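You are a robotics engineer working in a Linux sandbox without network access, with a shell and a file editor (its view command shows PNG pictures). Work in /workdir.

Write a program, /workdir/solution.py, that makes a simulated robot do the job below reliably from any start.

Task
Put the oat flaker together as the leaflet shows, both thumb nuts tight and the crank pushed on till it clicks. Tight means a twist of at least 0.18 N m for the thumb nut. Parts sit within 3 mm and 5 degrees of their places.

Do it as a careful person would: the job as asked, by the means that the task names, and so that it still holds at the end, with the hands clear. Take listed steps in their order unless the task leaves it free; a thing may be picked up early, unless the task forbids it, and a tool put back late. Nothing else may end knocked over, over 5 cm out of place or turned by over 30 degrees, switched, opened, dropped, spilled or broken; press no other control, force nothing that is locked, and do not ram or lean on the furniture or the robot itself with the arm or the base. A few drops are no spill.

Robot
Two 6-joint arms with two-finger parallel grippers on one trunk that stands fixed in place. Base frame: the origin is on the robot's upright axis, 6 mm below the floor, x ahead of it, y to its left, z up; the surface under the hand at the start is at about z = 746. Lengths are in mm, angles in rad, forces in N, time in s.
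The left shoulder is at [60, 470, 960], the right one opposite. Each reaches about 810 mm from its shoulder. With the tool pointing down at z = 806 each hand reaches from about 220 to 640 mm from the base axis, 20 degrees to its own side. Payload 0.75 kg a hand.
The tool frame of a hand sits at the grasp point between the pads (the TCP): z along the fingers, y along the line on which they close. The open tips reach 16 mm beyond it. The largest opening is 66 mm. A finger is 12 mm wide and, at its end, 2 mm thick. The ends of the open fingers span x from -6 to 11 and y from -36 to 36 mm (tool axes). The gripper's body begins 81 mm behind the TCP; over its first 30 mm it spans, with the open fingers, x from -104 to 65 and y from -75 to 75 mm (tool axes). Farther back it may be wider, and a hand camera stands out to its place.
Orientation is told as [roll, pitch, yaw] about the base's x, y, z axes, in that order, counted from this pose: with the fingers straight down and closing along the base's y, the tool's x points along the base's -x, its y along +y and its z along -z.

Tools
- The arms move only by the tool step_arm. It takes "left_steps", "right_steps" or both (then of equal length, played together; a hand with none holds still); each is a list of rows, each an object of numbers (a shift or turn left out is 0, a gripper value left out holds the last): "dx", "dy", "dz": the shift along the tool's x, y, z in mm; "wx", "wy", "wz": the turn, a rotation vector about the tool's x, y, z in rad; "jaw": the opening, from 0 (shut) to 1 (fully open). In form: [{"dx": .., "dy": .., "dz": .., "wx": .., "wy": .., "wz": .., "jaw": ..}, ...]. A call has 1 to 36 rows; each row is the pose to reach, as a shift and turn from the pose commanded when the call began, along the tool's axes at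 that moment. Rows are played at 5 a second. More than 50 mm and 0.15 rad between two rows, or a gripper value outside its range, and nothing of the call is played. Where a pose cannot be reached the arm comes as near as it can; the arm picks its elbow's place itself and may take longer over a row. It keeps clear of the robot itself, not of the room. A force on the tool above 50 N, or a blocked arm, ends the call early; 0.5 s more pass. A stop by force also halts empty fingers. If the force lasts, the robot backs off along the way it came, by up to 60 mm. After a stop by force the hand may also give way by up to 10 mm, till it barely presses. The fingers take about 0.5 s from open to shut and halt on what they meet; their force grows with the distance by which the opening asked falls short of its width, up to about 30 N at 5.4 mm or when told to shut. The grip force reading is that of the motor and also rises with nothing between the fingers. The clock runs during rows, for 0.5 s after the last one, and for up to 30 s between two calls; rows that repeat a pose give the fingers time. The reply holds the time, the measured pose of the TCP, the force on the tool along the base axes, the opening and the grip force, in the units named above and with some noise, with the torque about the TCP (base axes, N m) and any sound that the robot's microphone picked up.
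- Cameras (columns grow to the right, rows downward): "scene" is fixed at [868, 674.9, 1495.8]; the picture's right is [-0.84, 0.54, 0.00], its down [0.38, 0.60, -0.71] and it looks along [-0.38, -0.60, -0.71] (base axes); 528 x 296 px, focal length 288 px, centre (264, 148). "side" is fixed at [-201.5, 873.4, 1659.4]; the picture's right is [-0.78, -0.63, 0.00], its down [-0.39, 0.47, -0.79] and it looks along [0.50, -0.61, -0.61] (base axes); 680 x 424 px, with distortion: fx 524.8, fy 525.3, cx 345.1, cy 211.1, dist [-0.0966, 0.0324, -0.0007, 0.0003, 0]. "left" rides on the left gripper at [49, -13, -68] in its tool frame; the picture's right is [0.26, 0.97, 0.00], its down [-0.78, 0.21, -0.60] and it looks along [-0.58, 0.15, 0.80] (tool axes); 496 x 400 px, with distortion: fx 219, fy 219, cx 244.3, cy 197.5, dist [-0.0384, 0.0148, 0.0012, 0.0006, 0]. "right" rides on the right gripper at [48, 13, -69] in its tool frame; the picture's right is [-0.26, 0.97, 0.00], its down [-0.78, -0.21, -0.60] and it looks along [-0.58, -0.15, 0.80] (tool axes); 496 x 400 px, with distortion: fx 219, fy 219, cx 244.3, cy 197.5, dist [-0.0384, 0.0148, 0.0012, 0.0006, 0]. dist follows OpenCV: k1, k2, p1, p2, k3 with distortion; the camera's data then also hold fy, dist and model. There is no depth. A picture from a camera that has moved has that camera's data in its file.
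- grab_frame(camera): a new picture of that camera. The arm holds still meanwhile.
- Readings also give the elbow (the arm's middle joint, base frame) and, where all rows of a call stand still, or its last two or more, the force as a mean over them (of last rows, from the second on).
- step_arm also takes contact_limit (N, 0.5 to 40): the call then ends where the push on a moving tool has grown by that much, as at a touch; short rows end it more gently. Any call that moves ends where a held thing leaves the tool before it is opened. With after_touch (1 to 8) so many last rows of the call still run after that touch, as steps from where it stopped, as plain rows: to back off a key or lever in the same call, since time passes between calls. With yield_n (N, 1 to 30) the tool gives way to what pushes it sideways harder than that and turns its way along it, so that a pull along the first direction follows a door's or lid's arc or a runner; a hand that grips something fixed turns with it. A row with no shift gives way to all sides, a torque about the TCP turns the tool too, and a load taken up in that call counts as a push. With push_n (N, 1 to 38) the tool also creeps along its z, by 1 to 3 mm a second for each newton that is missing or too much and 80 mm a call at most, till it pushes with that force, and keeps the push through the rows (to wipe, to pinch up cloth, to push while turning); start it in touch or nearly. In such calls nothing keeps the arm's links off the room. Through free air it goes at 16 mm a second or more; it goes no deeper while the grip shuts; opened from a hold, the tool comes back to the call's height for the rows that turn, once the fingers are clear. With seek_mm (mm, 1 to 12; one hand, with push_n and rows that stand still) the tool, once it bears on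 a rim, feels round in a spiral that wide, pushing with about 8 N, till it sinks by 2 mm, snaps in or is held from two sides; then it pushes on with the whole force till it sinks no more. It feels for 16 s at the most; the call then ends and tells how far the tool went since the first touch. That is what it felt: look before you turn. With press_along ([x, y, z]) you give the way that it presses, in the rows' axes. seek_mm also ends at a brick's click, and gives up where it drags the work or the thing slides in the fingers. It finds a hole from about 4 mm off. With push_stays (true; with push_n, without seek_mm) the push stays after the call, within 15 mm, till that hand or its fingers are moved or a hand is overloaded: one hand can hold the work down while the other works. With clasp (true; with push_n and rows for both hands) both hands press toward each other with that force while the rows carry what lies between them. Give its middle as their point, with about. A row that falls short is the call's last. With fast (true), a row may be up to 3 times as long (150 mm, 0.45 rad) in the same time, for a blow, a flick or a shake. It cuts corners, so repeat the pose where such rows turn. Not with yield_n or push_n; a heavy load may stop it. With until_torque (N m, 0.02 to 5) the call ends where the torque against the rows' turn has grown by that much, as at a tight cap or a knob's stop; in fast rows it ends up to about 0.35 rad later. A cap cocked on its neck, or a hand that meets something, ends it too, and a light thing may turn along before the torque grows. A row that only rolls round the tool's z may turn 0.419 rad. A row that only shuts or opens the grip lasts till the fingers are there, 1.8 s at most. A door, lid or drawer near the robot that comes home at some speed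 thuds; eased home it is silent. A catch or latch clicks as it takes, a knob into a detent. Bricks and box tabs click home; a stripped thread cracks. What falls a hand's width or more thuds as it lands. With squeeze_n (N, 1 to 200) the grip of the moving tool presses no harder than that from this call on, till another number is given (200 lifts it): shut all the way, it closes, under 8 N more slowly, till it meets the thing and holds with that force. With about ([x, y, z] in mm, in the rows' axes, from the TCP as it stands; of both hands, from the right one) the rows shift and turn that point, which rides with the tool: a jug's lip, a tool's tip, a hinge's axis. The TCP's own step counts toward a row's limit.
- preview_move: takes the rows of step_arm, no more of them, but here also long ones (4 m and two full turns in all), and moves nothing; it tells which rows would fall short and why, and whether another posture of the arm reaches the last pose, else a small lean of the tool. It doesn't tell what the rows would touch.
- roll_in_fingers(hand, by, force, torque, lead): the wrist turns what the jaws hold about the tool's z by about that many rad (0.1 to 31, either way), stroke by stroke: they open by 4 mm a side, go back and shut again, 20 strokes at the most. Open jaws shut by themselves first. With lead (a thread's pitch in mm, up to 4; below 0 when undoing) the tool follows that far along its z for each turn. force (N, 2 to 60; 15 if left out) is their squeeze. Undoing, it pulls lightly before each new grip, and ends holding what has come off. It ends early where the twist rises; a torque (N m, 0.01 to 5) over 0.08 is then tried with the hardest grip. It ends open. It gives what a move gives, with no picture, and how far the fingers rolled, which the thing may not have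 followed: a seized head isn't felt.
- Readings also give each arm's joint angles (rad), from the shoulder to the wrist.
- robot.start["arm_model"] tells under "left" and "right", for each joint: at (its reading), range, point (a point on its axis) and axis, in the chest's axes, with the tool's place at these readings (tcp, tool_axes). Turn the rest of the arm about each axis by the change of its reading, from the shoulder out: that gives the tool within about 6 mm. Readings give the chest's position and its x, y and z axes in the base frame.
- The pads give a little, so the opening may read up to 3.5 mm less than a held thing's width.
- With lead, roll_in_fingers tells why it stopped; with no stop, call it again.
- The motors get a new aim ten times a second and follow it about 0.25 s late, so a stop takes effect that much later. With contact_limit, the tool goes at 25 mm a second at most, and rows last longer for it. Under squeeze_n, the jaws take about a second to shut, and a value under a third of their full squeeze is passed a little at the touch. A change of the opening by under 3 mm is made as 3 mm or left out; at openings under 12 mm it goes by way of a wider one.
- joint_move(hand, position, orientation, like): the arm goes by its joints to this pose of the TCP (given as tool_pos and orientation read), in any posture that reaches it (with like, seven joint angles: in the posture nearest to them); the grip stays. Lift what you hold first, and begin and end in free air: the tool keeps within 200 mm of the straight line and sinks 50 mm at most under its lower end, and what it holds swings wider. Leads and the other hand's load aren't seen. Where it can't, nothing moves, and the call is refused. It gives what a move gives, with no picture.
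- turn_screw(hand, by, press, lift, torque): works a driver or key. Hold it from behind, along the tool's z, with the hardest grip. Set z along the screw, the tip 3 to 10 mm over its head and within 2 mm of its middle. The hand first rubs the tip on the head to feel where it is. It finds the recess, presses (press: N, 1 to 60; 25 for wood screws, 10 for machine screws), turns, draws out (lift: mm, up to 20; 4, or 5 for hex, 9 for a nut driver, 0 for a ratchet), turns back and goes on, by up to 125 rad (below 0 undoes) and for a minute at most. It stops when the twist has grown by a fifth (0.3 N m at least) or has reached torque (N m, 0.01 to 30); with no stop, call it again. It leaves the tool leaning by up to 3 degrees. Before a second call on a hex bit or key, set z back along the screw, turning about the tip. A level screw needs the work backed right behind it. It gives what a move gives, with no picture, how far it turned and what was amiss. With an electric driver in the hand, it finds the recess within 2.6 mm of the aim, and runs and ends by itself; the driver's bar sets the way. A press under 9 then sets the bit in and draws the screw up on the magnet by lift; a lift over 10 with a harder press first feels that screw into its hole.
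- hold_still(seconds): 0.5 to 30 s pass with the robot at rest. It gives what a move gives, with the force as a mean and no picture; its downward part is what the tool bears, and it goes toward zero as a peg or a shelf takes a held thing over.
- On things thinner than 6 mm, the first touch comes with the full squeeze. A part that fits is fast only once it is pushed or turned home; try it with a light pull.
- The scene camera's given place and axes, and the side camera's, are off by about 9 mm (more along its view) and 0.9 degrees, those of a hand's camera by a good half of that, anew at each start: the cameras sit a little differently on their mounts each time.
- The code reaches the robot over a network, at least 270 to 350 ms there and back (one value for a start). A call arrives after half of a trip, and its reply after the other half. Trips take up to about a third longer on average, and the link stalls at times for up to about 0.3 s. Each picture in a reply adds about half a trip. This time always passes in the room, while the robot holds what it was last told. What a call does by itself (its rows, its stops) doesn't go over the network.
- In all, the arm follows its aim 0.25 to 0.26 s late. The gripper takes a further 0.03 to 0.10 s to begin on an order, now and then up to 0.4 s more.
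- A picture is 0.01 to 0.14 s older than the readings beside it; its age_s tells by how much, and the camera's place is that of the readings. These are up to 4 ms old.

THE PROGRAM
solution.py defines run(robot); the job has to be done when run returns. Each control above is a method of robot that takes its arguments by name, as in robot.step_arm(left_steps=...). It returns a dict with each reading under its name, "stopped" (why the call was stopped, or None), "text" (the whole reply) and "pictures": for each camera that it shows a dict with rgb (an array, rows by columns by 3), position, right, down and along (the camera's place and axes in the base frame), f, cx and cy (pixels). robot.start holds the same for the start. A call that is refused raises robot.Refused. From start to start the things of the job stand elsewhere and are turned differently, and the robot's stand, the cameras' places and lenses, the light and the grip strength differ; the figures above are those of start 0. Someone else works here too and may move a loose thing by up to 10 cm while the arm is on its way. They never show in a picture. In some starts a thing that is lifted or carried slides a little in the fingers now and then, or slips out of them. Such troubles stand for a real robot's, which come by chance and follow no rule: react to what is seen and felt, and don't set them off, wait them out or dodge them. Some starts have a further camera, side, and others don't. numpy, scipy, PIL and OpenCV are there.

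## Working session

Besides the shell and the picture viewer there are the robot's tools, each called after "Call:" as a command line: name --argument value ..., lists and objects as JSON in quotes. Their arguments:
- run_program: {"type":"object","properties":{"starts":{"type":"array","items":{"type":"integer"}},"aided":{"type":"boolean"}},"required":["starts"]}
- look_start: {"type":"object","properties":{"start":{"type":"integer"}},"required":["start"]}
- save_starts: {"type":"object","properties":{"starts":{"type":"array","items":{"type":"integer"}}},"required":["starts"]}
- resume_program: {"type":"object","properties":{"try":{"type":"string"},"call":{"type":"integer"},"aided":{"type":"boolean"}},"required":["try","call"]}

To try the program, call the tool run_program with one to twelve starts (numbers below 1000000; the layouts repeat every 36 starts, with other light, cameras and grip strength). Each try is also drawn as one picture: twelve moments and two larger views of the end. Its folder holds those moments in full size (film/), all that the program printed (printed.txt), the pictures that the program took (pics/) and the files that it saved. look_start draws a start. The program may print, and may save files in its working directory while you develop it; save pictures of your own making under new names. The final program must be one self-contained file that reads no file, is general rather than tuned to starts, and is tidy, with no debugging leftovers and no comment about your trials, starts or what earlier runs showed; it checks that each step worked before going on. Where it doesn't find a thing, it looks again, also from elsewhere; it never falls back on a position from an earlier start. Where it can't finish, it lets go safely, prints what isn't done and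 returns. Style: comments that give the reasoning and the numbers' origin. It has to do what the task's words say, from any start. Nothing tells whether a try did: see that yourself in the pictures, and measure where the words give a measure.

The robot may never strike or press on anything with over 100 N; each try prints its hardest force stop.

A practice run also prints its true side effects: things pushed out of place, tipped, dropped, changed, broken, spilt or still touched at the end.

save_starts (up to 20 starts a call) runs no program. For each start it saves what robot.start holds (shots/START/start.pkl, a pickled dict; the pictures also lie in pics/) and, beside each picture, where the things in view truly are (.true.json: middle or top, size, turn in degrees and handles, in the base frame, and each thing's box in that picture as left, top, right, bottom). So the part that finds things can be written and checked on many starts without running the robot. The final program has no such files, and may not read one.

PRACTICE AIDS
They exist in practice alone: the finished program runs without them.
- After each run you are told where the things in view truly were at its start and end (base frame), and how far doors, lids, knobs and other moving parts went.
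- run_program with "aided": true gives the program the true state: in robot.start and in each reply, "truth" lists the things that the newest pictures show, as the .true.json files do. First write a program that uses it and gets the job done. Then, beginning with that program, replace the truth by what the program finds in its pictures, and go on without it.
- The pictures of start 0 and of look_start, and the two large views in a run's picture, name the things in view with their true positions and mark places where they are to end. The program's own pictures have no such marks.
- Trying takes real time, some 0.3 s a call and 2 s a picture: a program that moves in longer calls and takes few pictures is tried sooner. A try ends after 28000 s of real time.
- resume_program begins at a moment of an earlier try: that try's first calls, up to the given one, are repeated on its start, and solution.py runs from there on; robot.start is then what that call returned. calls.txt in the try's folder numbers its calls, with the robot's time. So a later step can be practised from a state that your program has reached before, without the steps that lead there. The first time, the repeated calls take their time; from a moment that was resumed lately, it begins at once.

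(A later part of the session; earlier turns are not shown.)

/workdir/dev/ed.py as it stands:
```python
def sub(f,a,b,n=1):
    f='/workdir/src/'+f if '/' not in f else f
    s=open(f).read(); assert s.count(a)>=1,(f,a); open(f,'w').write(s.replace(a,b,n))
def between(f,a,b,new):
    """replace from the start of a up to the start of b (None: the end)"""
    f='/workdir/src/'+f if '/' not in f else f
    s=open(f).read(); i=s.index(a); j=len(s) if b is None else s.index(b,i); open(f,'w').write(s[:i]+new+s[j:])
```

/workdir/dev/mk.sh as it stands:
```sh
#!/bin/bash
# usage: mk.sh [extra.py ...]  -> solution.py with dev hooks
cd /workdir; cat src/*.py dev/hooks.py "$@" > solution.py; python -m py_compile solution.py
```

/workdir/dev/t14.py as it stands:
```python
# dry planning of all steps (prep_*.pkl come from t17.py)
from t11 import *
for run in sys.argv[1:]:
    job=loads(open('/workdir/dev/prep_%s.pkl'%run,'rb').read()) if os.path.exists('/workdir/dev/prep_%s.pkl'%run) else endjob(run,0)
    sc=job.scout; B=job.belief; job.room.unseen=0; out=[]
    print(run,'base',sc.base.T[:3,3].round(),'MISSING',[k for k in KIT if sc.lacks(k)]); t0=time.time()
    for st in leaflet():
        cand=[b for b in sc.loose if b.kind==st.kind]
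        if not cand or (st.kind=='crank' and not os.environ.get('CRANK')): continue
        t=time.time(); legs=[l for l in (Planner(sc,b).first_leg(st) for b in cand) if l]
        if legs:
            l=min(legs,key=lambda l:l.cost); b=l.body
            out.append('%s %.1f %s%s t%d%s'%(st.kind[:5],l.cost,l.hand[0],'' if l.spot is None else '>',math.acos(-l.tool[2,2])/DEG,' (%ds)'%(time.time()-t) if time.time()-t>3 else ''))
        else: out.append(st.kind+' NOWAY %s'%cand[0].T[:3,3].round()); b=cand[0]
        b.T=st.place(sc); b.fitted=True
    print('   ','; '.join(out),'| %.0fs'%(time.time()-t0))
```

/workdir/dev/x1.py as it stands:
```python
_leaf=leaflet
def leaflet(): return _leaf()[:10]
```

```bash
cd /workdir/dev && python - <<'EOF'
from ed import *
between('k_plan.py','    "side": [((0, 0, 76)','    "cup":','''    "side": [((0, 0, 76), Y, 18, 0)], "nut": [((0, 0, 12), X, 25, 0), ((0, 0, 15), X, 25, 2)],
    "block": [((0, 0, 11), Y, 18, 0), ((0, 0, 15), Y, 18, 1), ((29, 0, 14), Y, 18, 4)],
    "clamp": [((0, 0, 10), Y, 18, 0), ((0, 0, 13), Y, 18, 1.5), ((24, 0, 11), Y, 18, 4)],
    "plate": [((0, y, 8.5), X, 53.8, y / 70) for y in (0, 30, 55)] + [((21.9, 0, 8.5), X, 10.8, 2.5)],
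''')
EOF
cd ..; dev/mk.sh dev/x1.py; cd dev; python t14.py 011_start8 011_start3
```

```text
011_start8 base [535.  27. 767.] MISSING []
    cup 1.3 l t44; side 1.4 l t29; side 4.0 l> t0; block 0.5 l t22; block 5.1 l> t1; short 0.5 r t6; long  0.5 r t0; clamp 0.6 l t29; clamp 4.0 l> t0; plate 1.2 l t37; nut 0.2 l t12; nut 0.9 l t41; hoppe 0.8 r t37; lid 1.0 r t43; brush 0.2 l t23 | 7s
011_start3 base [ 498. -111.  752.] MISSING []
    cup 3.0 l t45; side 3.4 l> t7; side 3.1 l> t7; block 3.9 l> t24; block 10.7 l> t37; short 0.1 r t2; long  0.6 r t1; clamp 3.5 l> t0; clamp 5.6 l> t0; plate 3.5 l> t1; nut 1.7 l t38; nut 3.4 l> t28; hoppe 0.0 r t7; lid 0.1 r t12; brush 0.2 l t22 | 9s
```

Call:
run_program --starts '[7,2,8]'

```text
start 7: the program ran to its end; ended at 803 s after 321 calls; force stops 0; side effects: none; picture: runs/013_start7/film.png
truly, at the start (base frame, mm): flaker side middle [509.0, 395.0, 799.0], turned -87.0 degrees; bearing block middle [525.0, 268.0, 752.0], turned -87.0 degrees; bearing clamp middle [417.0, 263.0, 750.0], turned -87.0 degrees; flaker side middle [512.0, 336.0, 799.0], turned -87.0 degrees; bearing block middle [528.0, 204.0, 752.0], turned -87.0 degrees; bearing clamp middle [411.0, 190.0, 750.0], turned -121.0 degrees; flake cup middle [410.0, 372.0, 768.0], turned 16.0 degrees; top plate middle [313.0, 238.0, 749.0], turned -87.0 degrees; flaker brush middle [395.0, 313.0, 799.0], turned -87.0 degrees; short roller middle [342.0, -286.0, 764.0], turned -173.0 degrees; long roller middle [416.0, -288.0, 764.0], turned -173.0 degrees; hopper middle [538.0, -195.0, 785.0], turned 76.0 degrees; hopper lid middle [518.0, -370.0, 761.0], turned -178.0 degrees; thumb nut middle [503.0, 477.0, 746.0], turned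 -177.0 degrees; thumb nut middle [288.0, 387.0, 751.0], turned 179.0 degrees; crank middle [389.0, -418.0, 753.0], turned 7.0 degrees
truly, at the end (base frame, mm): flaker side middle [476.0, 72.0, 812.0], turned 93.0 degrees; bearing block middle [476.0, 72.0, 848.0], turned -87.0 degrees; bearing clamp middle [482.0, -38.0, 866.0], turned 93.0 degrees; flaker side middle [483.0, -38.0, 812.0], turned -87.0 degrees; bearing block middle [483.0, -39.0, 848.0], turned 93.0 degrees; bearing clamp middle [477.0, 71.0, 866.0], turned -86.0 degrees; flake cup middle [479.0, 17.0, 781.0], turned 66.0 degrees; top plate middle [480.0, 16.0, 881.0], turned 93.0 degrees; flaker brush middle [395.0, 313.0, 799.0], turned -87.0 degrees; short roller middle [497.0, 18.0, 853.0], turned 3.0 degrees; long roller middle [463.0, 3.0, 853.0], turned 3.0 degrees; hopper middle [537.0, -195.0, 785.0], turned 76.0 degrees; hopper lid middle [518.0, -370.0, 761.0], turned -178.0 degrees; thumb nut middle [503.0, 477.0, 746.0], turned -177.0 degrees; thumb nut middle [288.0, 387.0, 751.0], turned 179.0 degrees; crank middle [389.0, -418.0, 753.0], turned 7.0 degrees

start 2: the program ran to its end; ended at 568 s after 244 calls; force stops 0; side effects: fl block0 is still touched; picture: runs/013_start2/film.png
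truly, at the start (base frame, mm): flaker side middle [561.0, 251.0, 799.0], turned -99.0 degrees; bearing block middle [552.0, 127.0, 754.0], turned -99.0 degrees; bearing clamp middle [467.0, 146.0, 752.0], turned -87.0 degrees; flaker side middle [552.0, 195.0, 799.0], turned -99.0 degrees; bearing block middle [462.0, 73.0, 754.0], turned -117.0 degrees; bearing clamp middle [413.0, 25.0, 747.0], turned 82.0 degrees; flake cup middle [449.0, 259.0, 769.0], turned -99.0 degrees; top plate middle [344.0, 140.0, 751.0], turned -99.0 degrees; flaker brush middle [436.0, 195.0, 800.0], turned -99.0 degrees; short roller middle [250.0, -410.0, 765.0], turned 168.0 degrees; long roller middle [318.0, -436.0, 765.0], turned 168.0 degrees; hopper middle [466.0, -391.0, 785.0], turned -8.0 degrees; hopper lid middle [438.0, -534.0, 763.0], turned 10.0 degrees; thumb nut middle [450.0, 329.0, 748.0], turned 22.0 degrees; thumb nut middle [590.0, 306.0, 748.0], turned -150.0 degrees; crank middle [252.0, -547.0, 755.0], turned -12.0 degrees
truly, at the end (base frame, mm): flaker side middle [438.0, -82.0, 812.0], turned -99.0 degrees; bearing block middle [423.0, -186.0, 890.0], turned -99.0 degrees; bearing clamp middle [468.0, 147.0, 752.0], turned -86.0 degrees; flaker side middle [423.0, -187.0, 812.0], turned 81.0 degrees; bearing block middle [438.0, -82.0, 847.0], turned -99.0 degrees; bearing clamp middle [413.0, 25.0, 747.0], turned 82.0 degrees; flake cup middle [431.0, -134.0, 782.0], turned -31.0 degrees; top plate middle [345.0, 141.0, 751.0], turned -99.0 degrees; flaker brush middle [437.0, 196.0, 800.0], turned -99.0 degrees; short roller middle [250.0, -410.0, 765.0], turned 168.0 degrees; long roller middle [318.0, -436.0, 765.0], turned 168.0 degrees; hopper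 middle [466.0, -391.0, 785.0], turned -8.0 degrees; hopper lid middle [438.0, -534.0, 763.0], turned 10.0 degrees; thumb nut middle [450.0, 329.0, 748.0], turned 22.0 degrees; thumb nut middle [590.0, 306.0, 748.0], turned -150.0 degrees; crank middle [252.0, -547.0, 755.0], turned -12.0 degrees
^^^^^^^^^^^^^^
  File "solution.py", line 1289, in slide
    self.follow(path[1:], speed, free, rest, **options)
    ~~~~~~~~~~~^^^^^^^^^^^^^^^^^^^^^^^^^^^^^^^^^^^^^^^^
  File "solution.py", line 2076, in g
    r=f(*a,**k)
  File "solution.py", line 1269, in follow
    self.send(aims + aims[-1:] * rest, **options)
    ~~~~~~~~~^^^^^^^^^^^^^^^^^^^^^^^^^^^^^^^^^^^^
  File "solution.py", line 1253, in send
    raise Stopped(f"the {self.hand} arm stopped: {reply['stopped'] or 'out of reach'}")
<run_path>.Stopped: the right arm stopped: stopped in row 9 (right hand): the force on the tool changed by as much as was asked; the commanded pose now lies on the row's line, as far along as the tool got

start 8: the program ran to its end; ended at 299 s after 126 calls; force stops 0; side effects: fl side0 is still touched; picture: runs/013_start8/film.png
truly, at the start (base frame, mm): flaker side middle [508.0, 402.0, 805.0], turned -73.0 degrees; bearing block middle [508.0, 492.0, 755.0], turned 103.0 degrees; bearing clamp middle [536.0, 270.0, 758.0], turned -44.0 degrees; flaker side middle [525.0, 348.0, 805.0], turned -73.0 degrees; bearing block middle [570.0, 203.0, 760.0], turned -75.0 degrees; bearing clamp middle [473.0, 198.0, 758.0], turned -73.0 degrees; flake cup middle [405.0, 360.0, 775.0], turned -73.0 degrees; top plate middle [364.0, 209.0, 757.0], turned -73.0 degrees; flaker brush middle [422.0, 298.0, 805.0], turned -73.0 degrees; short roller middle [424.0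, -270.0, 771.0], turned -169.0 degrees; long roller middle [496.0, -268.0, 771.0], turned -169.0 degrees; hopper middle [582.0, -171.0, 791.0], turned 62.0 degrees; hopper lid middle [648.0, -311.0, 768.0], turned -154.0 degrees; thumb nut middle [292.0, 323.0, 760.0], turned -69.0 degrees; thumb nut middle [310.0, 449.0, 754.0], turned -76.0 degrees; crank middle [477.0, -395.0, 761.0], turned 11.0 degrees
truly, at the end (base frame, mm): flaker side middle [538.0, -24.0, 956.0], turned -80.0 degrees; bearing block middle [508.0, 492.0, 755.0], turned 103.0 degrees; bearing clamp middle [536.0, 270.0, 758.0], turned -44.0 degrees; flaker side middle [521.0, 79.0, 817.0], turned -80.0 degrees; bearing block middle [570.0, 203.0, 760.0], turned -75.0 degrees; bearing clamp middle [473.0, 199.0, 758.0], turned -73.0 degrees; flake cup middle [531.0, 28.0, 787.0], turned -3.0 degrees; top plate middle [364.0, 209.0, 757.0], turned -73.0 degrees; flaker brush middle [422.0, 298.0, 805.0], turned -73.0 degrees; short roller middle [424.0, -270.0, 771.0], turned -169.0 degrees; long roller middle [496.0, -268.0, 771.0], turned -169.0 degrees; hopper middle [582.0, -171.0, 791.0], turned 62.0 degrees; hopper lid middle [648.0, -311.0, 768.0], turned -154.0 degrees; thumb nut middle [292.0, 323.0, 760.0], turned -69.0 degrees; thumb nut middle [310.0, 449.0, 754.0], turned -76.0 degrees; crank middle [477.0, -395.0, 761.0], turned 11.0 degrees
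^^^^^^^^^^^^^^
  File "solution.py", line 1289, in slide
    self.follow(path[1:], speed, free, rest, **options)
    ~~~~~~~~~~~^^^^^^^^^^^^^^^^^^^^^^^^^^^^^^^^^^^^^^^^
  File "solution.py", line 2076, in g
    r=f(*a,**k)
  File "solution.py", line 1269, in follow
    self.send(aims + aims[-1:] * rest, **options)
    ~~~~~~~~~^^^^^^^^^^^^^^^^^^^^^^^^^^^^^^^^^^^^
  File "solution.py", line 1253, in send
    raise Stopped(f"the {self.hand} arm stopped: {reply['stopped'] or 'out of reach'}")
<run_path>.Stopped: the right arm stopped: stopped in row 4 (right hand): the force on the tool changed by as much as was asked; the commanded pose now lies on the row's line, as far along as the tool got
```

```bash
cd /workdir; cat > dev/lg.sh <<'EOF'
#!/bin/bash
# lg.sh RUN...: one line for each step
for r in "$@"; do echo "== $r"; grep "ENTRY\|SEAT\|VERIFY\|TROUBLE\|FORGET\|TEXT\|NOLINE\|NOROUTE q" /workdir/runs/$r/log.txt | sed -E 's/^ *([0-9]+) +[0-9.]+ /\1 /; s/^[0-9]+ ENTRY [a-z ]* ([0-9]+) depth (.*) of .*/e\1:\2/; s/^[0-9]+ SEAT .* height /h/; s/ +/ /g; s/\[ /[/g' | awk '/^[eh]-?[0-9]/{printf "%s ",$0; next}{print}' | cut -c1-230; done
EOF
chmod +x dev/lg.sh; dev/lg.sh 013_start7 013_start2 013_start8; echo; for r in 2 8; do grep -B22 "TEXT step_arm stopped" runs/013_start$r/log.txt | cut -c1-140; done
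```

```text
== 013_start7
e0:6.0 h-1.2 61 VERIFY cup True [-0.53 -0.74 -0.17] [-1.01 -0.65 0.03]
e0:9.7 e0:7.4 h-2.4 85 VERIFY left side True [0.03 0.47 -2.2 ] [-0.02 -0.51 0.04]
e0:9.5 e0:1.1 e1:6.2 h-1.2 132 VERIFY right side True [-0.54 0.5 -1.97] [0.28 0.25 0.24]
e0:9.0 h-0.9 155 VERIFY left block True [1.12 1.53 1.67] [1.41 -1.82 0.11]
e0:13.6 h-1.4 192 VERIFY right block True [0.22 -0.34 -0.03] [0.43 1.13 -0.27]
e0:9.8 h-1.2 217 VERIFY short roller True [0.23 -1.45 -0.64] [-0.07 0.46 -0.33]
e0:10.6 h-2.0 239 VERIFY long roller True [-2.05 -3.9 0.75] [0.27 0.19 -0.41]
e0:9.7 h22.3 260 VERIFY left clamp True [-1.84 -0.54 0.73] [1.42 0.03 0.31]
e0:13.9 h2.8 298 VERIFY right clamp True [0.41 -0.14 3.04] [-3.88 0.81 -0.17]
e0:10.3 h3.0 321 VERIFY plate True [0.54 -0.58 0.37] [0.23 0.21 0.1 ]
== 013_start2
e0:4.0 h0.7 71 VERIFY cup True [-0.98 -3.77 0.16] [0.04 0.21 -0.29]
e0:8.7 e0:7.0 h-2.0 114 VERIFY left side True [-0.78 -0.26 -2.75] [-0.03 0.2 0.02]
e0:11.1 e0:6.4 h-1.4 161 VERIFY right side True [0.53 0.45 -2.6 ] [0.03 -0.32 -0.04]
164 FORGET clamp
164 TROUBLE things are not where they were
e0:13.1 h-1.8 209 VERIFY left block True [-0.01 -0.78 0.05] [0.04 -1.36 -0.41]
e0:11.3 244 TEXT step_arm stopped in row 9 (right hand): the force on the tool changed by as much as was asked; the commanded pose now lies on the row's line, as far along as the tool got
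244 TROUBLE the right arm stopped: stopped in row 9 (right hand): the force on the tool changed by as much as was asked; the commanded pose now lies on the row's line, as far along as the tool got
== 013_start8
e0:4.2 h1.2 64 VERIFY cup True [0.51 0.51 -0.14] [-0.11 0.24 0.38]
e0:10.8 e0:5.6 h-0.6 93 VERIFY left side True [0.62 -0.43 -2.08] [-0.13 -0.09 0.05]
126 TEXT step_arm stopped in row 4 (right hand): the force on the tool changed by as much as was asked; the commanded pose now lies on the row's line, as far along as the tool got
126 TROUBLE the right arm stopped: stopped in row 4 (right hand): the force on the tool changed by as much as was asked; the commanded pose now lies on the row's line, as far along as the tool got

 232  542.9   grip right 0.0 -> 16.6
 233  545.5   move right v7 to [312.5  -8.9 805.6] err [0.2 0.4 1.5] [-0.1  0.1 -0. ] w 16.6 F [-0.9, 1.2, -6.1]
 234  545.5 PIC 73 right
 234  545.5   match block* share 0.49 len 710 seen 0.90 sur 0.7 [-0.13  0.05  0.89] [ 0.03  0.31 -0.24]
 234  545.5   load [ 3.69  0.08 19.98] doubt [0.26 0.17 0.36 0.37 0.22 0.17]
 235  550.4   move right v28 to [ 424.4 -186.6  930. ] err [ 0.  -1.6  1.2] [ 0.1 -0.3 -0.1] w 16.6 F [-0.5, 2.1, 3.5]
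 236  554.2   move left v42 to [ 389.   -47.1 1013.6] err [-0.1 -2.3 -2.8] [ 0.2 -0.   0. ] w 65.8 F [-6.2, 9.9, -1.2]
 237  555.8   move right v6 to [ 425.4 -185.8  922.4] err [ 1.  -0.8 -0.5] [ 0.1 -0.3 -0.1] w 16.6 F [-0.3, 0.2, 3.0]
 238  555.8 PIC 74 right
 238  555.8   match base share 0.58 len 908 seen 0.42 sur 1.7 [-0.34 -1.11  0.03] [-0.1  -0.02 -0.04]
 238  555.8   match side share 0.61 len 187 seen 0.32 sur 1.0 [-0.13  0.2   0.04] [-0.02 -0.03  0.01]
 238  555.8   match side share 0.62 len 357 seen 0.48 sur 1.9 [ 0.05  0.13 -0.17] [-0.07 -0.15 -0.06]
 238  555.8   match block* share 0.60 len 707 seen 0.90 sur 0.6 [ 0.07 -0.12  0.15] [-0.24  0.22  0.17]
 239  555.8 PIC 75 left
 239  555.8   match side share 0.58 len 377 seen 0.74 sur 1.8 [-0.75 -1.46  0.17] [-0.05  0.09 -0.03]
 239  555.8   match block* share 0.53 len 172 seen 0.57 sur 0.7 [ 0.09  0.04 -0.33] [ 0.03 -0.02 -0.01]
 239  555.8   load [ 3.78  0.16 19.89] doubt [0.22 0.15 0.31 0.31 0.21 0.16]
 240  558.0   move right v6 to [ 425.6 -186.   922.3] err [ 1.3 -0.4  2.4] [-0.  -0.   0.1] w 16.6 F [-1.3, -2.0, 1.0]
 241  559.2   move right v6 to [ 424.5 -186.4  917.7] err [ 0.2 -0.7 -2.1] [ 0.1 -0.   0.1] w 16.6 F [4.1, 3.1, 1.7]
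 242  561.8   move right v2 to [ 424.4 -185.7  905.5] err [ 0.2  0.  -1.3] [-0.  -0.   0.1] w 16.6 F [-0.5, -0.5, 2.8]
 242  561.8 ENTRY right block 0 depth 11.3 of 10.0
 243  565.7   move left v42 to [ 338.9  375.3 1069.3] err [-1.1 -0.7 -0.7] [0.1 0.2 0.1] w 65.8 F [7.2, -2.8, 1.3]
 244  568.2 TEXT step_arm stopped in row 9 (right hand): the force on the tool changed by as much as was asked; the commanded pose now lies 
 113  273.6 PIC 38 right
 113  273.6   match side share 0.62 len 980 seen 1.00 sur 1.3 [-0.24 -0.21 -0.16] [-0.1  -0.09 -0.06]
 113  273.6   match plate share 0.89 len 522 seen 0.71 sur 1.2 [0.12 0.14 0.52] [ 0.1  -0.05 -0.02]
 113  273.6   match clamp share 0.88 len 185 seen 0.53 sur 0.6 [-0.07  0.1   0.17] [ 0.06 -0.03  0.01]
 114  276.5   move right v6 to [373.   94.6 821.9] err [0.1 1.  0. ] [0.3 0.1 0. ] w 47.0 F [-5.8, -13.6, 2.8]
 115  278.4   grip right 0.0 -> 16.7
 116  281.1   move right v7 to [376.   95.7 870.4] err [2.2 1.1 3.9] [ 0.7 -0.3 -0.4] w 16.7 F [2.2, 4.9, -6.2]
 117  281.1 PIC 39 right
 117  281.1   match side* share 0.57 len 1112 seen 0.78 sur 1.3 [ 1.23 -0.35 -0.3 ] [-0.58 -0.65  0.4 ]
 117  281.1   load [-40.59   0.79  67.8 ] doubt [0.33 0.19 0.43 0.11 0.15 0.11]
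 118  285.8   move right v28 to [539.7 -30.7 994.3] err [ 3.9 -4.4  1.4] [-0.1  0.2 -0.6] w 16.7 F [15.8, 17.9, 1.7]
 119  290.1   move left v42 to [541.9  94.  999.8] err [0.8 1.2 0.3] [ 0.1 -0.2  0.2] w 65.7 F [-15.2, 7.9, -3.3]
 120  292.0   move right v6 to [536.  -28.4 987.1] err [ 0.2 -2.2  0.3] [-0.3  0.3 -0.3] w 16.7 F [16.4, 18.2, 1.7]
 121  292.0 PIC 40 right
 121  292.0   match side share 0.61 len 160 seen 0.34 sur 0.4 [-0.29  0.32 -0.16] [0.04 0.07 0.01]
 121  292.0   match side* share 0.54 len 1110 seen 0.78 sur 0.2 [ 0.02  0.04 -0.06] [ 0.03  0.02 -0.04]
 122  292.0 PIC 41 left
 122  292.0   match side* share 0.84 len 387 seen 0.68 sur 1.3 [ 0.08 -1.18  0.97] [-0.08  0.   -0.02]
 122  292.0   load [-40.59   0.78  67.82] doubt [0.33 0.18 0.42 0.1  0.13 0.11]
 123  294.7   move right v6 to [534.5 -27.2 981.8] err [-1.5 -1.1 -2.1] [-0.4  0.   0. ] w 16.7 F [15.2, 16.7, 0.9]
 124  295.9   move right v6 to [534.7 -25.3 984.6] err [-1.2  0.9  0.7] [ 0.  -0.   0.2] w 16.7 F [-13.1, -14.4, -5.1]
 125  297.2   move right v6 to [535.8 -24.4 983.1] err [-0.1  1.8 -0.7] [-0.1  0.   0.1] w 16.7 F [-13.5, -15.6, -5.3]
 126  299.1 TEXT step_arm stopped in row 4 (right hand): the force on the tool changed by as much as was asked; the commanded pose now lies 
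```

```bash
cd /workdir && grep -A14 "ENTRY left clamp" runs/013_start7/log.txt | cut -c1-140;  grep -A5 "ENTRY right clamp\|ENTRY plate\|ENTRY long" runs/013_start7/log.txt | cut -c1-140; grep -B12 -A3 "FORGET" runs/013_start2/log.txt | grep "PIC\|clamp" | cut -c1-140; grep "PIC\|VERIFY" runs/013_start7/log.txt | grep -B1 VERIFY | grep PIC | awk '{printf "%s,",$4}'
```

```text
 255  642.6 ENTRY left clamp 0 depth 9.7 of 10.0
 256  646.3   move right v42 to [ 339.9 -376.3 1070.5] err [-0.1 -0.3  0.5] [-0.  -0.2 -0. ] w 65.6 F [7.1, 2.5, 3.1]
 257  649.6   move left v4 to [485.2  71.6 906.2] err [ 0.9  0.8 19.3] [-0.5 -0.8 -0.1] w 17.2 F [2.8, -2.8, 9.1]
 257  649.6 SEAT left clamp height 22.3
 258  651.7   grip left 33.2 -> 33.2
 259  655.1   move left v6 to [477.1  70.6 940.6] err [-0.  -0.  -1.5] [ 0.2  0.1 -0.3] w 33.2 F [0.2, -0.5, -5.0]
 260  655.1 PIC 79 left
 260  655.1   match clamp share 0.82 len 285 seen 0.78 sur 2.4 [-0.61 -1.41 -3.94] [ 1.04 -0.02  0.41]
 260  655.1 VERIFY left clamp True [-1.84 -0.54  0.73] [1.42 0.03 0.31]
 260  655.1 CHECKPOINT attempt right clamp cpu 46
 260  655.1 TAKE clamp left cost 4.3 tilt 22 w 17.6 spot [353. -91. 740.]
 261  661.3   move left v42 to [443.3 266.5 815.6] err [ 1.6  2.5 -0.8] [0.  0.  0.5] w 24.0 F [1.7, -1.1, 2.2]
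 262  661.3 PIC 80 left
 262  661.3   match brush share 0.72 len 365 seen 0.56 sur 5.1 [-1.55 -2.22 -0.59] [-1.45  1.16 -3.47]
 262  661.3   match clamp share 0.75 len 235 seen 0.68 sur 1.1 [-0.07 -0.13  0.72] [-0.03  0.01  0.03]
 234  594.6 ENTRY long roller 0 depth 10.6 of 9.8
 235  599.0   move left v42 to [ 340.7  376.3 1070.4] err [0.7 0.3 0.4] [-0.  -0.4 -0. ] w 66.0 F [7.0, -3.6, 3.5]
 236  601.1   move right v2 to [461.8  15.9 861. ] err [-1.1 -2.  -4. ] [-0.7  0.3 -0.2] w 32.6 F [4.3, 6.3, -8.5]
 236  601.1 SEAT long roller height -2.0
 237  603.6   grip right 41.6 -> 41.6
 238  606.9   move right v6 to [425.9  13.3 902.1] err [ 1.7 -0.7  0.8] [-0.1 -0.2 -0.4] w 41.6 F [6.7, 14.5, -2.7]
--
 293  732.6 ENTRY right clamp 0 depth 13.9 of 10.0
 294  737.0   move left v42 to [ 341.4  374.5 1071.9] err [ 1.4 -1.5  1.9] [ 0.1 -0.3 -0.3] w 66.0 F [1.0, -0.7, -4.1]
 295  739.9   move right v4 to [485.1 -38.5 881.4] err [ 0.3 -0.3 -0.2] [-0.2  0.  -0. ] w 17.0 F [0.3, 0.9, 3.1]
 295  739.9 SEAT right clamp height 2.8
 296  741.5   grip right 23.0 -> 23.0
 297  744.8   move right v6 to [474.6 -36.3 937.2] err [ 1.1 -0.3  2.4] [ 0.2 -0.1 -0.2] w 23.0 F [0.4, -0.8, -5.2]
--
 316  790.5 ENTRY plate 0 depth 10.3 of 10.0
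 317  794.2   move right v42 to [ 338.5 -376.8 1069.4] err [-1.5 -0.8 -0.6] [-0.1  0.   0.1] w 66.0 F [7.4, 3.1, 4.0]
 318  796.7   move left v4 to [487.5  23.1 896.4] err [ 0.7 -0.8  5. ] [-0.6 -0.1  0. ] w 52.2 F [0.7, -0.5, 5.6]
 318  796.7 SEAT plate height 3.0
 319  798.9   grip left 66.0 -> 66.0
 320  802.2   move left v6 to [485.6  33.7 948.8] err [-0.8 -0.2 -1.6] [ 0.3  0.1 -0.1] w 66.0 F [0.2, -1.8, -5.0]
 164  393.1 PIC 52 left
 164  393.1   match clamp share 0.50 len 340 seen 0.69 sur 4.7 [ 2.99  5.17 -2.89] [-1.47 -0.81 -1.04]
 164  393.1   match clamp share 0.86 len 355 seen 0.69 sur 2.6 [-1.24  5.35 -3.54] [-1.21 -0.09 -0.64]
 164  393.1   match clamp share 0.30 len 397 seen 0.66 sur 2.6 [-0.19 -1.47  1.39] [-0.36  0.06  0.04]
 164  393.1   match clamp share 0.74 len 387 seen 0.58 sur 6.9 [-3.05  8.69  5.83] [ 8.35 -1.57  0.43]
 164  393.1 FORGET clamp
24,31,44,50,61,67,73,79,90,96,
```

```bash
cd /workdir && ls && wc -l src/*.py dev/*.py && cat dev/mk.sh && cat dev/hooks.py && cat dev/x1.py
```

```text
__pycache__
dev
pics
runs
shots
solution.py
src
start0
   107 src/a_head.py
   145 src/b_shape.py
   228 src/c_picture.py
    75 src/d_links.py
   161 src/e_parts.py
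   181 src/f_belief.py
   169 src/g_search.py
   102 src/h_room.py
   217 src/i_arm.py
   247 src/j_scout.py
   174 src/k_plan.py
    43 src/l_steps.py
   137 src/m_fit.py
    54 src/z_run.py
    33 dev/bases.py
    34 dev/bundle.py
    18 dev/cmp.py
    22 dev/core.py
     6 dev/data.py
    41 dev/dry.py
     7 dev/ed.py
    21 dev/ex1.py
    11 dev/ex2.py
    20 dev/ex3.py
    36 dev/ex4.py
    61 dev/ex5.py
    26 dev/fake.py
    59 dev/fitparts.py
    25 dev/geo.py
    97 dev/hooks.py
    37 dev/lib0.py
    86 dev/lib1.py
    12 dev/models0.py
    49 dev/models1.py
    19 dev/mont.py
   125 dev/old_g_search.py
   162 dev/old_j_scout.py
    14 dev/one.py
    26 dev/sh.py
    13 dev/t1.py
     8 dev/t10.py
    30 dev/t11.py
    12 dev/t12.py
    13 dev/t13.py
    16 dev/t14.py
    13 dev/t15.py
    14 dev/t16.py
    23 dev/t17.py
     6 dev/t18.py
     9 dev/t19.py
    15 dev/t2.py
    11 dev/t20.py
    15 dev/t21.py
    35 dev/t3.py
    14 dev/t4.py
    21 dev/t5.py
    34 dev/t6.py
    19 dev/t7.py
    15 dev/t8.py
    12 dev/t9.py
    11 dev/truth.py
     6 dev/v.py
     2 dev/x1.py
  3454 total
#!/bin/bash
# usage: mk.sh [extra.py ...]  -> solution.py with dev hooks
cd /workdir; cat src/*.py dev/hooks.py "$@" > solution.py; python -m py_compile solution.py
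# ======== development hooks (not part of the final program)
import pickle as _pk, time as _tm, traceback as _tb, sys as _sys, io as _io, os as _os
np.set_printoptions(precision=2,suppress=True,linewidth=200)
_NS=globals(); _S=dict(n=0,pics=0,t=0,job=None,log=None,shots=[],cpu=_tm.process_time())
def LOG(*a):
    if _S['log'] is None: _S['log']=open('log.txt','w')
    _S['log'].write('%4d %6.1f '%(_S['n'],_S['t'])+' '.join(('%.2f'%x if isinstance(x,float) else str(x)) for x in a)+'\n'); _S['log'].flush()
class _P(_pk.Pickler):
    def persistent_id(s,o):
        if isinstance(o,type) and _NS.get(o.__name__) is o: return ('c',o.__name__)
        if isinstance(o,Shape):
            for k,v in SHAPES.items():
                if v is o: return ('s',k)
        if isinstance(o,_Spy) or type(o).__name__ in('Robot','Fake'): return ('r',0)
class _U(_pk.Unpickler):
    def persistent_load(s,p): return _NS[p[1]] if p[0]=='c' else SHAPES[p[1]] if p[0]=='s' else _S.get('robot')
def _dumps(o): f=_io.BytesIO(); _P(f).dump(o); return f.getvalue()
def _loads(b): return _U(_io.BytesIO(b)).load()
class _Spy:
    def __init__(s,r): s._r=r; s.start=r.start; s.Refused=r.Refused
    def __getattr__(s,name):
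        def call(**k):
            try: r=getattr(s._r,name)(**k)
            except s.Refused as e: LOG('REFUSED',name,e); raise
            finally: _S['n']+=1
            _S['t']=r.get('time_s',_S['t']); _S['last']=r if name!='grab_frame' else _S.get('last')
            if name=='grab_frame': _S['raw']=r['pictures'][k['camera']]; _S['truth']=r.get('truth')
            odd=[l for l in r.get('text','').split('\n') if l and not l.startswith(('time_s','left_','right_','chest','stops so far','left joints allow','right joints allow'))]
            if odd and name!='grab_frame': LOG('TEXT',name,' | '.join(odd))
            return r
        return call
def _wrap(cls,name,before=None,after=None):
    f=getattr(cls,name)
    def g(*a,**k):
        if before: before(*a,**k)
        r=f(*a,**k)
        if after: after(r,*a,**k)
        return r
    setattr(cls,name,g)
def _looked(pic,arm):
    pic.n=_S['pics']; _S['pics']+=1; LOG('PIC',pic.n,arm.hand)
    _os.makedirs('shots',exist_ok=True); _pk.dump(dict(raw=_S['raw'],hand=arm.hand,job=_dumps(_S['job']),n=_S['n']),open('shots/%03d.pkl'%pic.n,'wb'))
_wrap(Arm,'look',after=_looked)
def _matched(m,B,h,pic,body,*a,**k):
    if m.share>0 and (body.hand or m.seen>.3):
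        C=B.camera(h); d=gap(C@m.T,B.where(body))
        LOG('  match',body.kind+('*' if body.hand else ''),'share %.2f len %d seen %.2f sur %.1f'%(m.share,m.length,m.seen,m.surprise),d[:3],d[3:]/DEG)
_wrap(Belief,'match',after=_matched)
_wrap(Sighting,'__init__',after=lambda r,s,kind,T,spread,views,*a: len(views)>1 and s.merit>.4 and LOG('  sighting',kind,'%.2f w%.1f p%.2f'%(s.merit,s.weight,s.paint),np.round(s.T[:3,3])))
_wrap(Scout,'forget',before=lambda s,b: LOG('FORGET',b.kind))
_wrap(Fitter,'take',before=lambda s,l: LOG('TAKE',l.body.kind,l.hand,'cost %.1f tilt %.0f w %.1f'%(l.cost,math.acos(-l.tool[2,2])/DEG,l.width),'spot',None if l.spot is None else np.round(l.spot[:3,3])))
_wrap(Fitter,'check_load',after=lambda r,s,arm,*o: LOG('  load',gap(arm.load.T,np.eye(4))[:3],'doubt',s.belief.doubt(arm.load)*[1,1,1,57,57,57]))
_wrap(Arm,'grip',after=lambda r,arm,*a,**k: LOG('  grip',arm.hand,'%.1f -> %.1f'%(arm.opening,arm.width)))
_wrap(Job,'attempt',before=lambda job,step: _check('attempt '+step.name))
def _followed(r,arm,path,speed,*a,**k):
    d=gap(arm.tool,tool_at(arm.hand,path[-1])); LOG('  move',arm.hand,'v%d'%np.max(speed),'to',np.round(arm.tool[:3,3],1),'err',np.round(d[:3],1),np.round(d[3:]/DEG,1),'w %.1f'%arm.width,'F',_S['last'][arm.hand+'_ft_force'])
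_wrap(Arm,'follow',after=_followed)
def _report(job):
    B=job.belief; LOG('size',B.size)
    for h in HANDS: LOG(h,'zero',B['zero',h]*1e3,'give',B['give',h]*1e3,'seat',B['seat',h]*[1,1,1,1e3,1e3,1e3],'learnt',np.round(job.arms[h].learnt.ravel()*1e3))
    for b in B.bodies: T=B.where(b); LOG('BODY',b.kind,np.round(carry(T,b.shape.middle*B.size),1),'yaw %.0f tilt %.1f'%(yaw_of(T)/DEG,math.acos(min(1,T[2,2]))/DEG),'fitted' if b.fitted else '')
def _check(name): _os.makedirs('cp',exist_ok=True); _pk.dump(dict(job=_dumps(_S['job']),n=_S['n']),open('cp/%04d.pkl'%_S['n'],'wb')); LOG('CHECKPOINT',name,'cpu %.0f'%(_tm.process_time()-_S['cpu']))
_wrap(Job,'__init__',before=lambda job,robot: _S.update(job=job))
_wrap(Job,'prepare',after=lambda r,job: (_report(job),_check('prepared')))
_run=run
def run(robot):
    _S['robot']=spy=_Spy(robot)
    try:
        if 'RESUME' in _NS:
            cp=_pk.load(open(RESUME,'rb')); _S['n']=cp['n']; _S['job']=job=_loads(cp['job']); _S['last']=robot.start; resumed(job)
        else: _run(spy)
    except Exception: LOG(_tb.format_exc()); print(_tb.format_exc()[-700:])
    finally:
        if _S['job']: _report(_S['job']); _check('end')
def _nearest(arm,q):
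    R=arm.room; B=arm.belief; T=tool_at(arm.hand,q)[None]; o=max(arm.width,arm.opening); out=[]
    for b,th in zip([b.kind for b in B.bodies if not b.hand]+['furniture','deck'],R.things()):
        out.append((R.beside(T,o,[th],30)[0],'hand-'+b))
        if arm.load: out.append((apart(arm.load.shape,T@arm.load.T,B.size,*th,30)[0],'load-'+b))
    return '%.1f %s (all %.1f) at %s'%(*min(out),arm.gaps([q])[0],np.round(T[0,:3,3]))
_route=Arm.route
def _route2(arm,T):
    seen=[]; g=arm.gaps
    def gaps(path,cap=20): r=g(path,cap); seen.append((path,r)); return r
    arm.gaps=gaps
    try: return _route(arm,T)
    except NoWay:
        del arm.gaps
        for path,r in seen: LOG('   NOROUTE',len(path),_nearest(arm,path[int(np.argmin(r))]) if np.isfinite(path).all() else 'nan')
        LOG('   NOROUTE q',arm.joints,joints_for(arm.hand,T)); raise
    finally: arm.__dict__.pop('gaps',None)
Arm.route=_route2
_slide=Arm.slide
def _slide2(arm,T,*a,**k):
    try: return _slide(arm,T,*a,**k)
    except NoWay: LOG('   NOLINE',arm.joints,joints_for(arm.hand,T),gap(T,arm.tool)); raise
Arm.slide=_slide2
_leaf=leaflet
def leaflet(): return _leaf()[:10]
```

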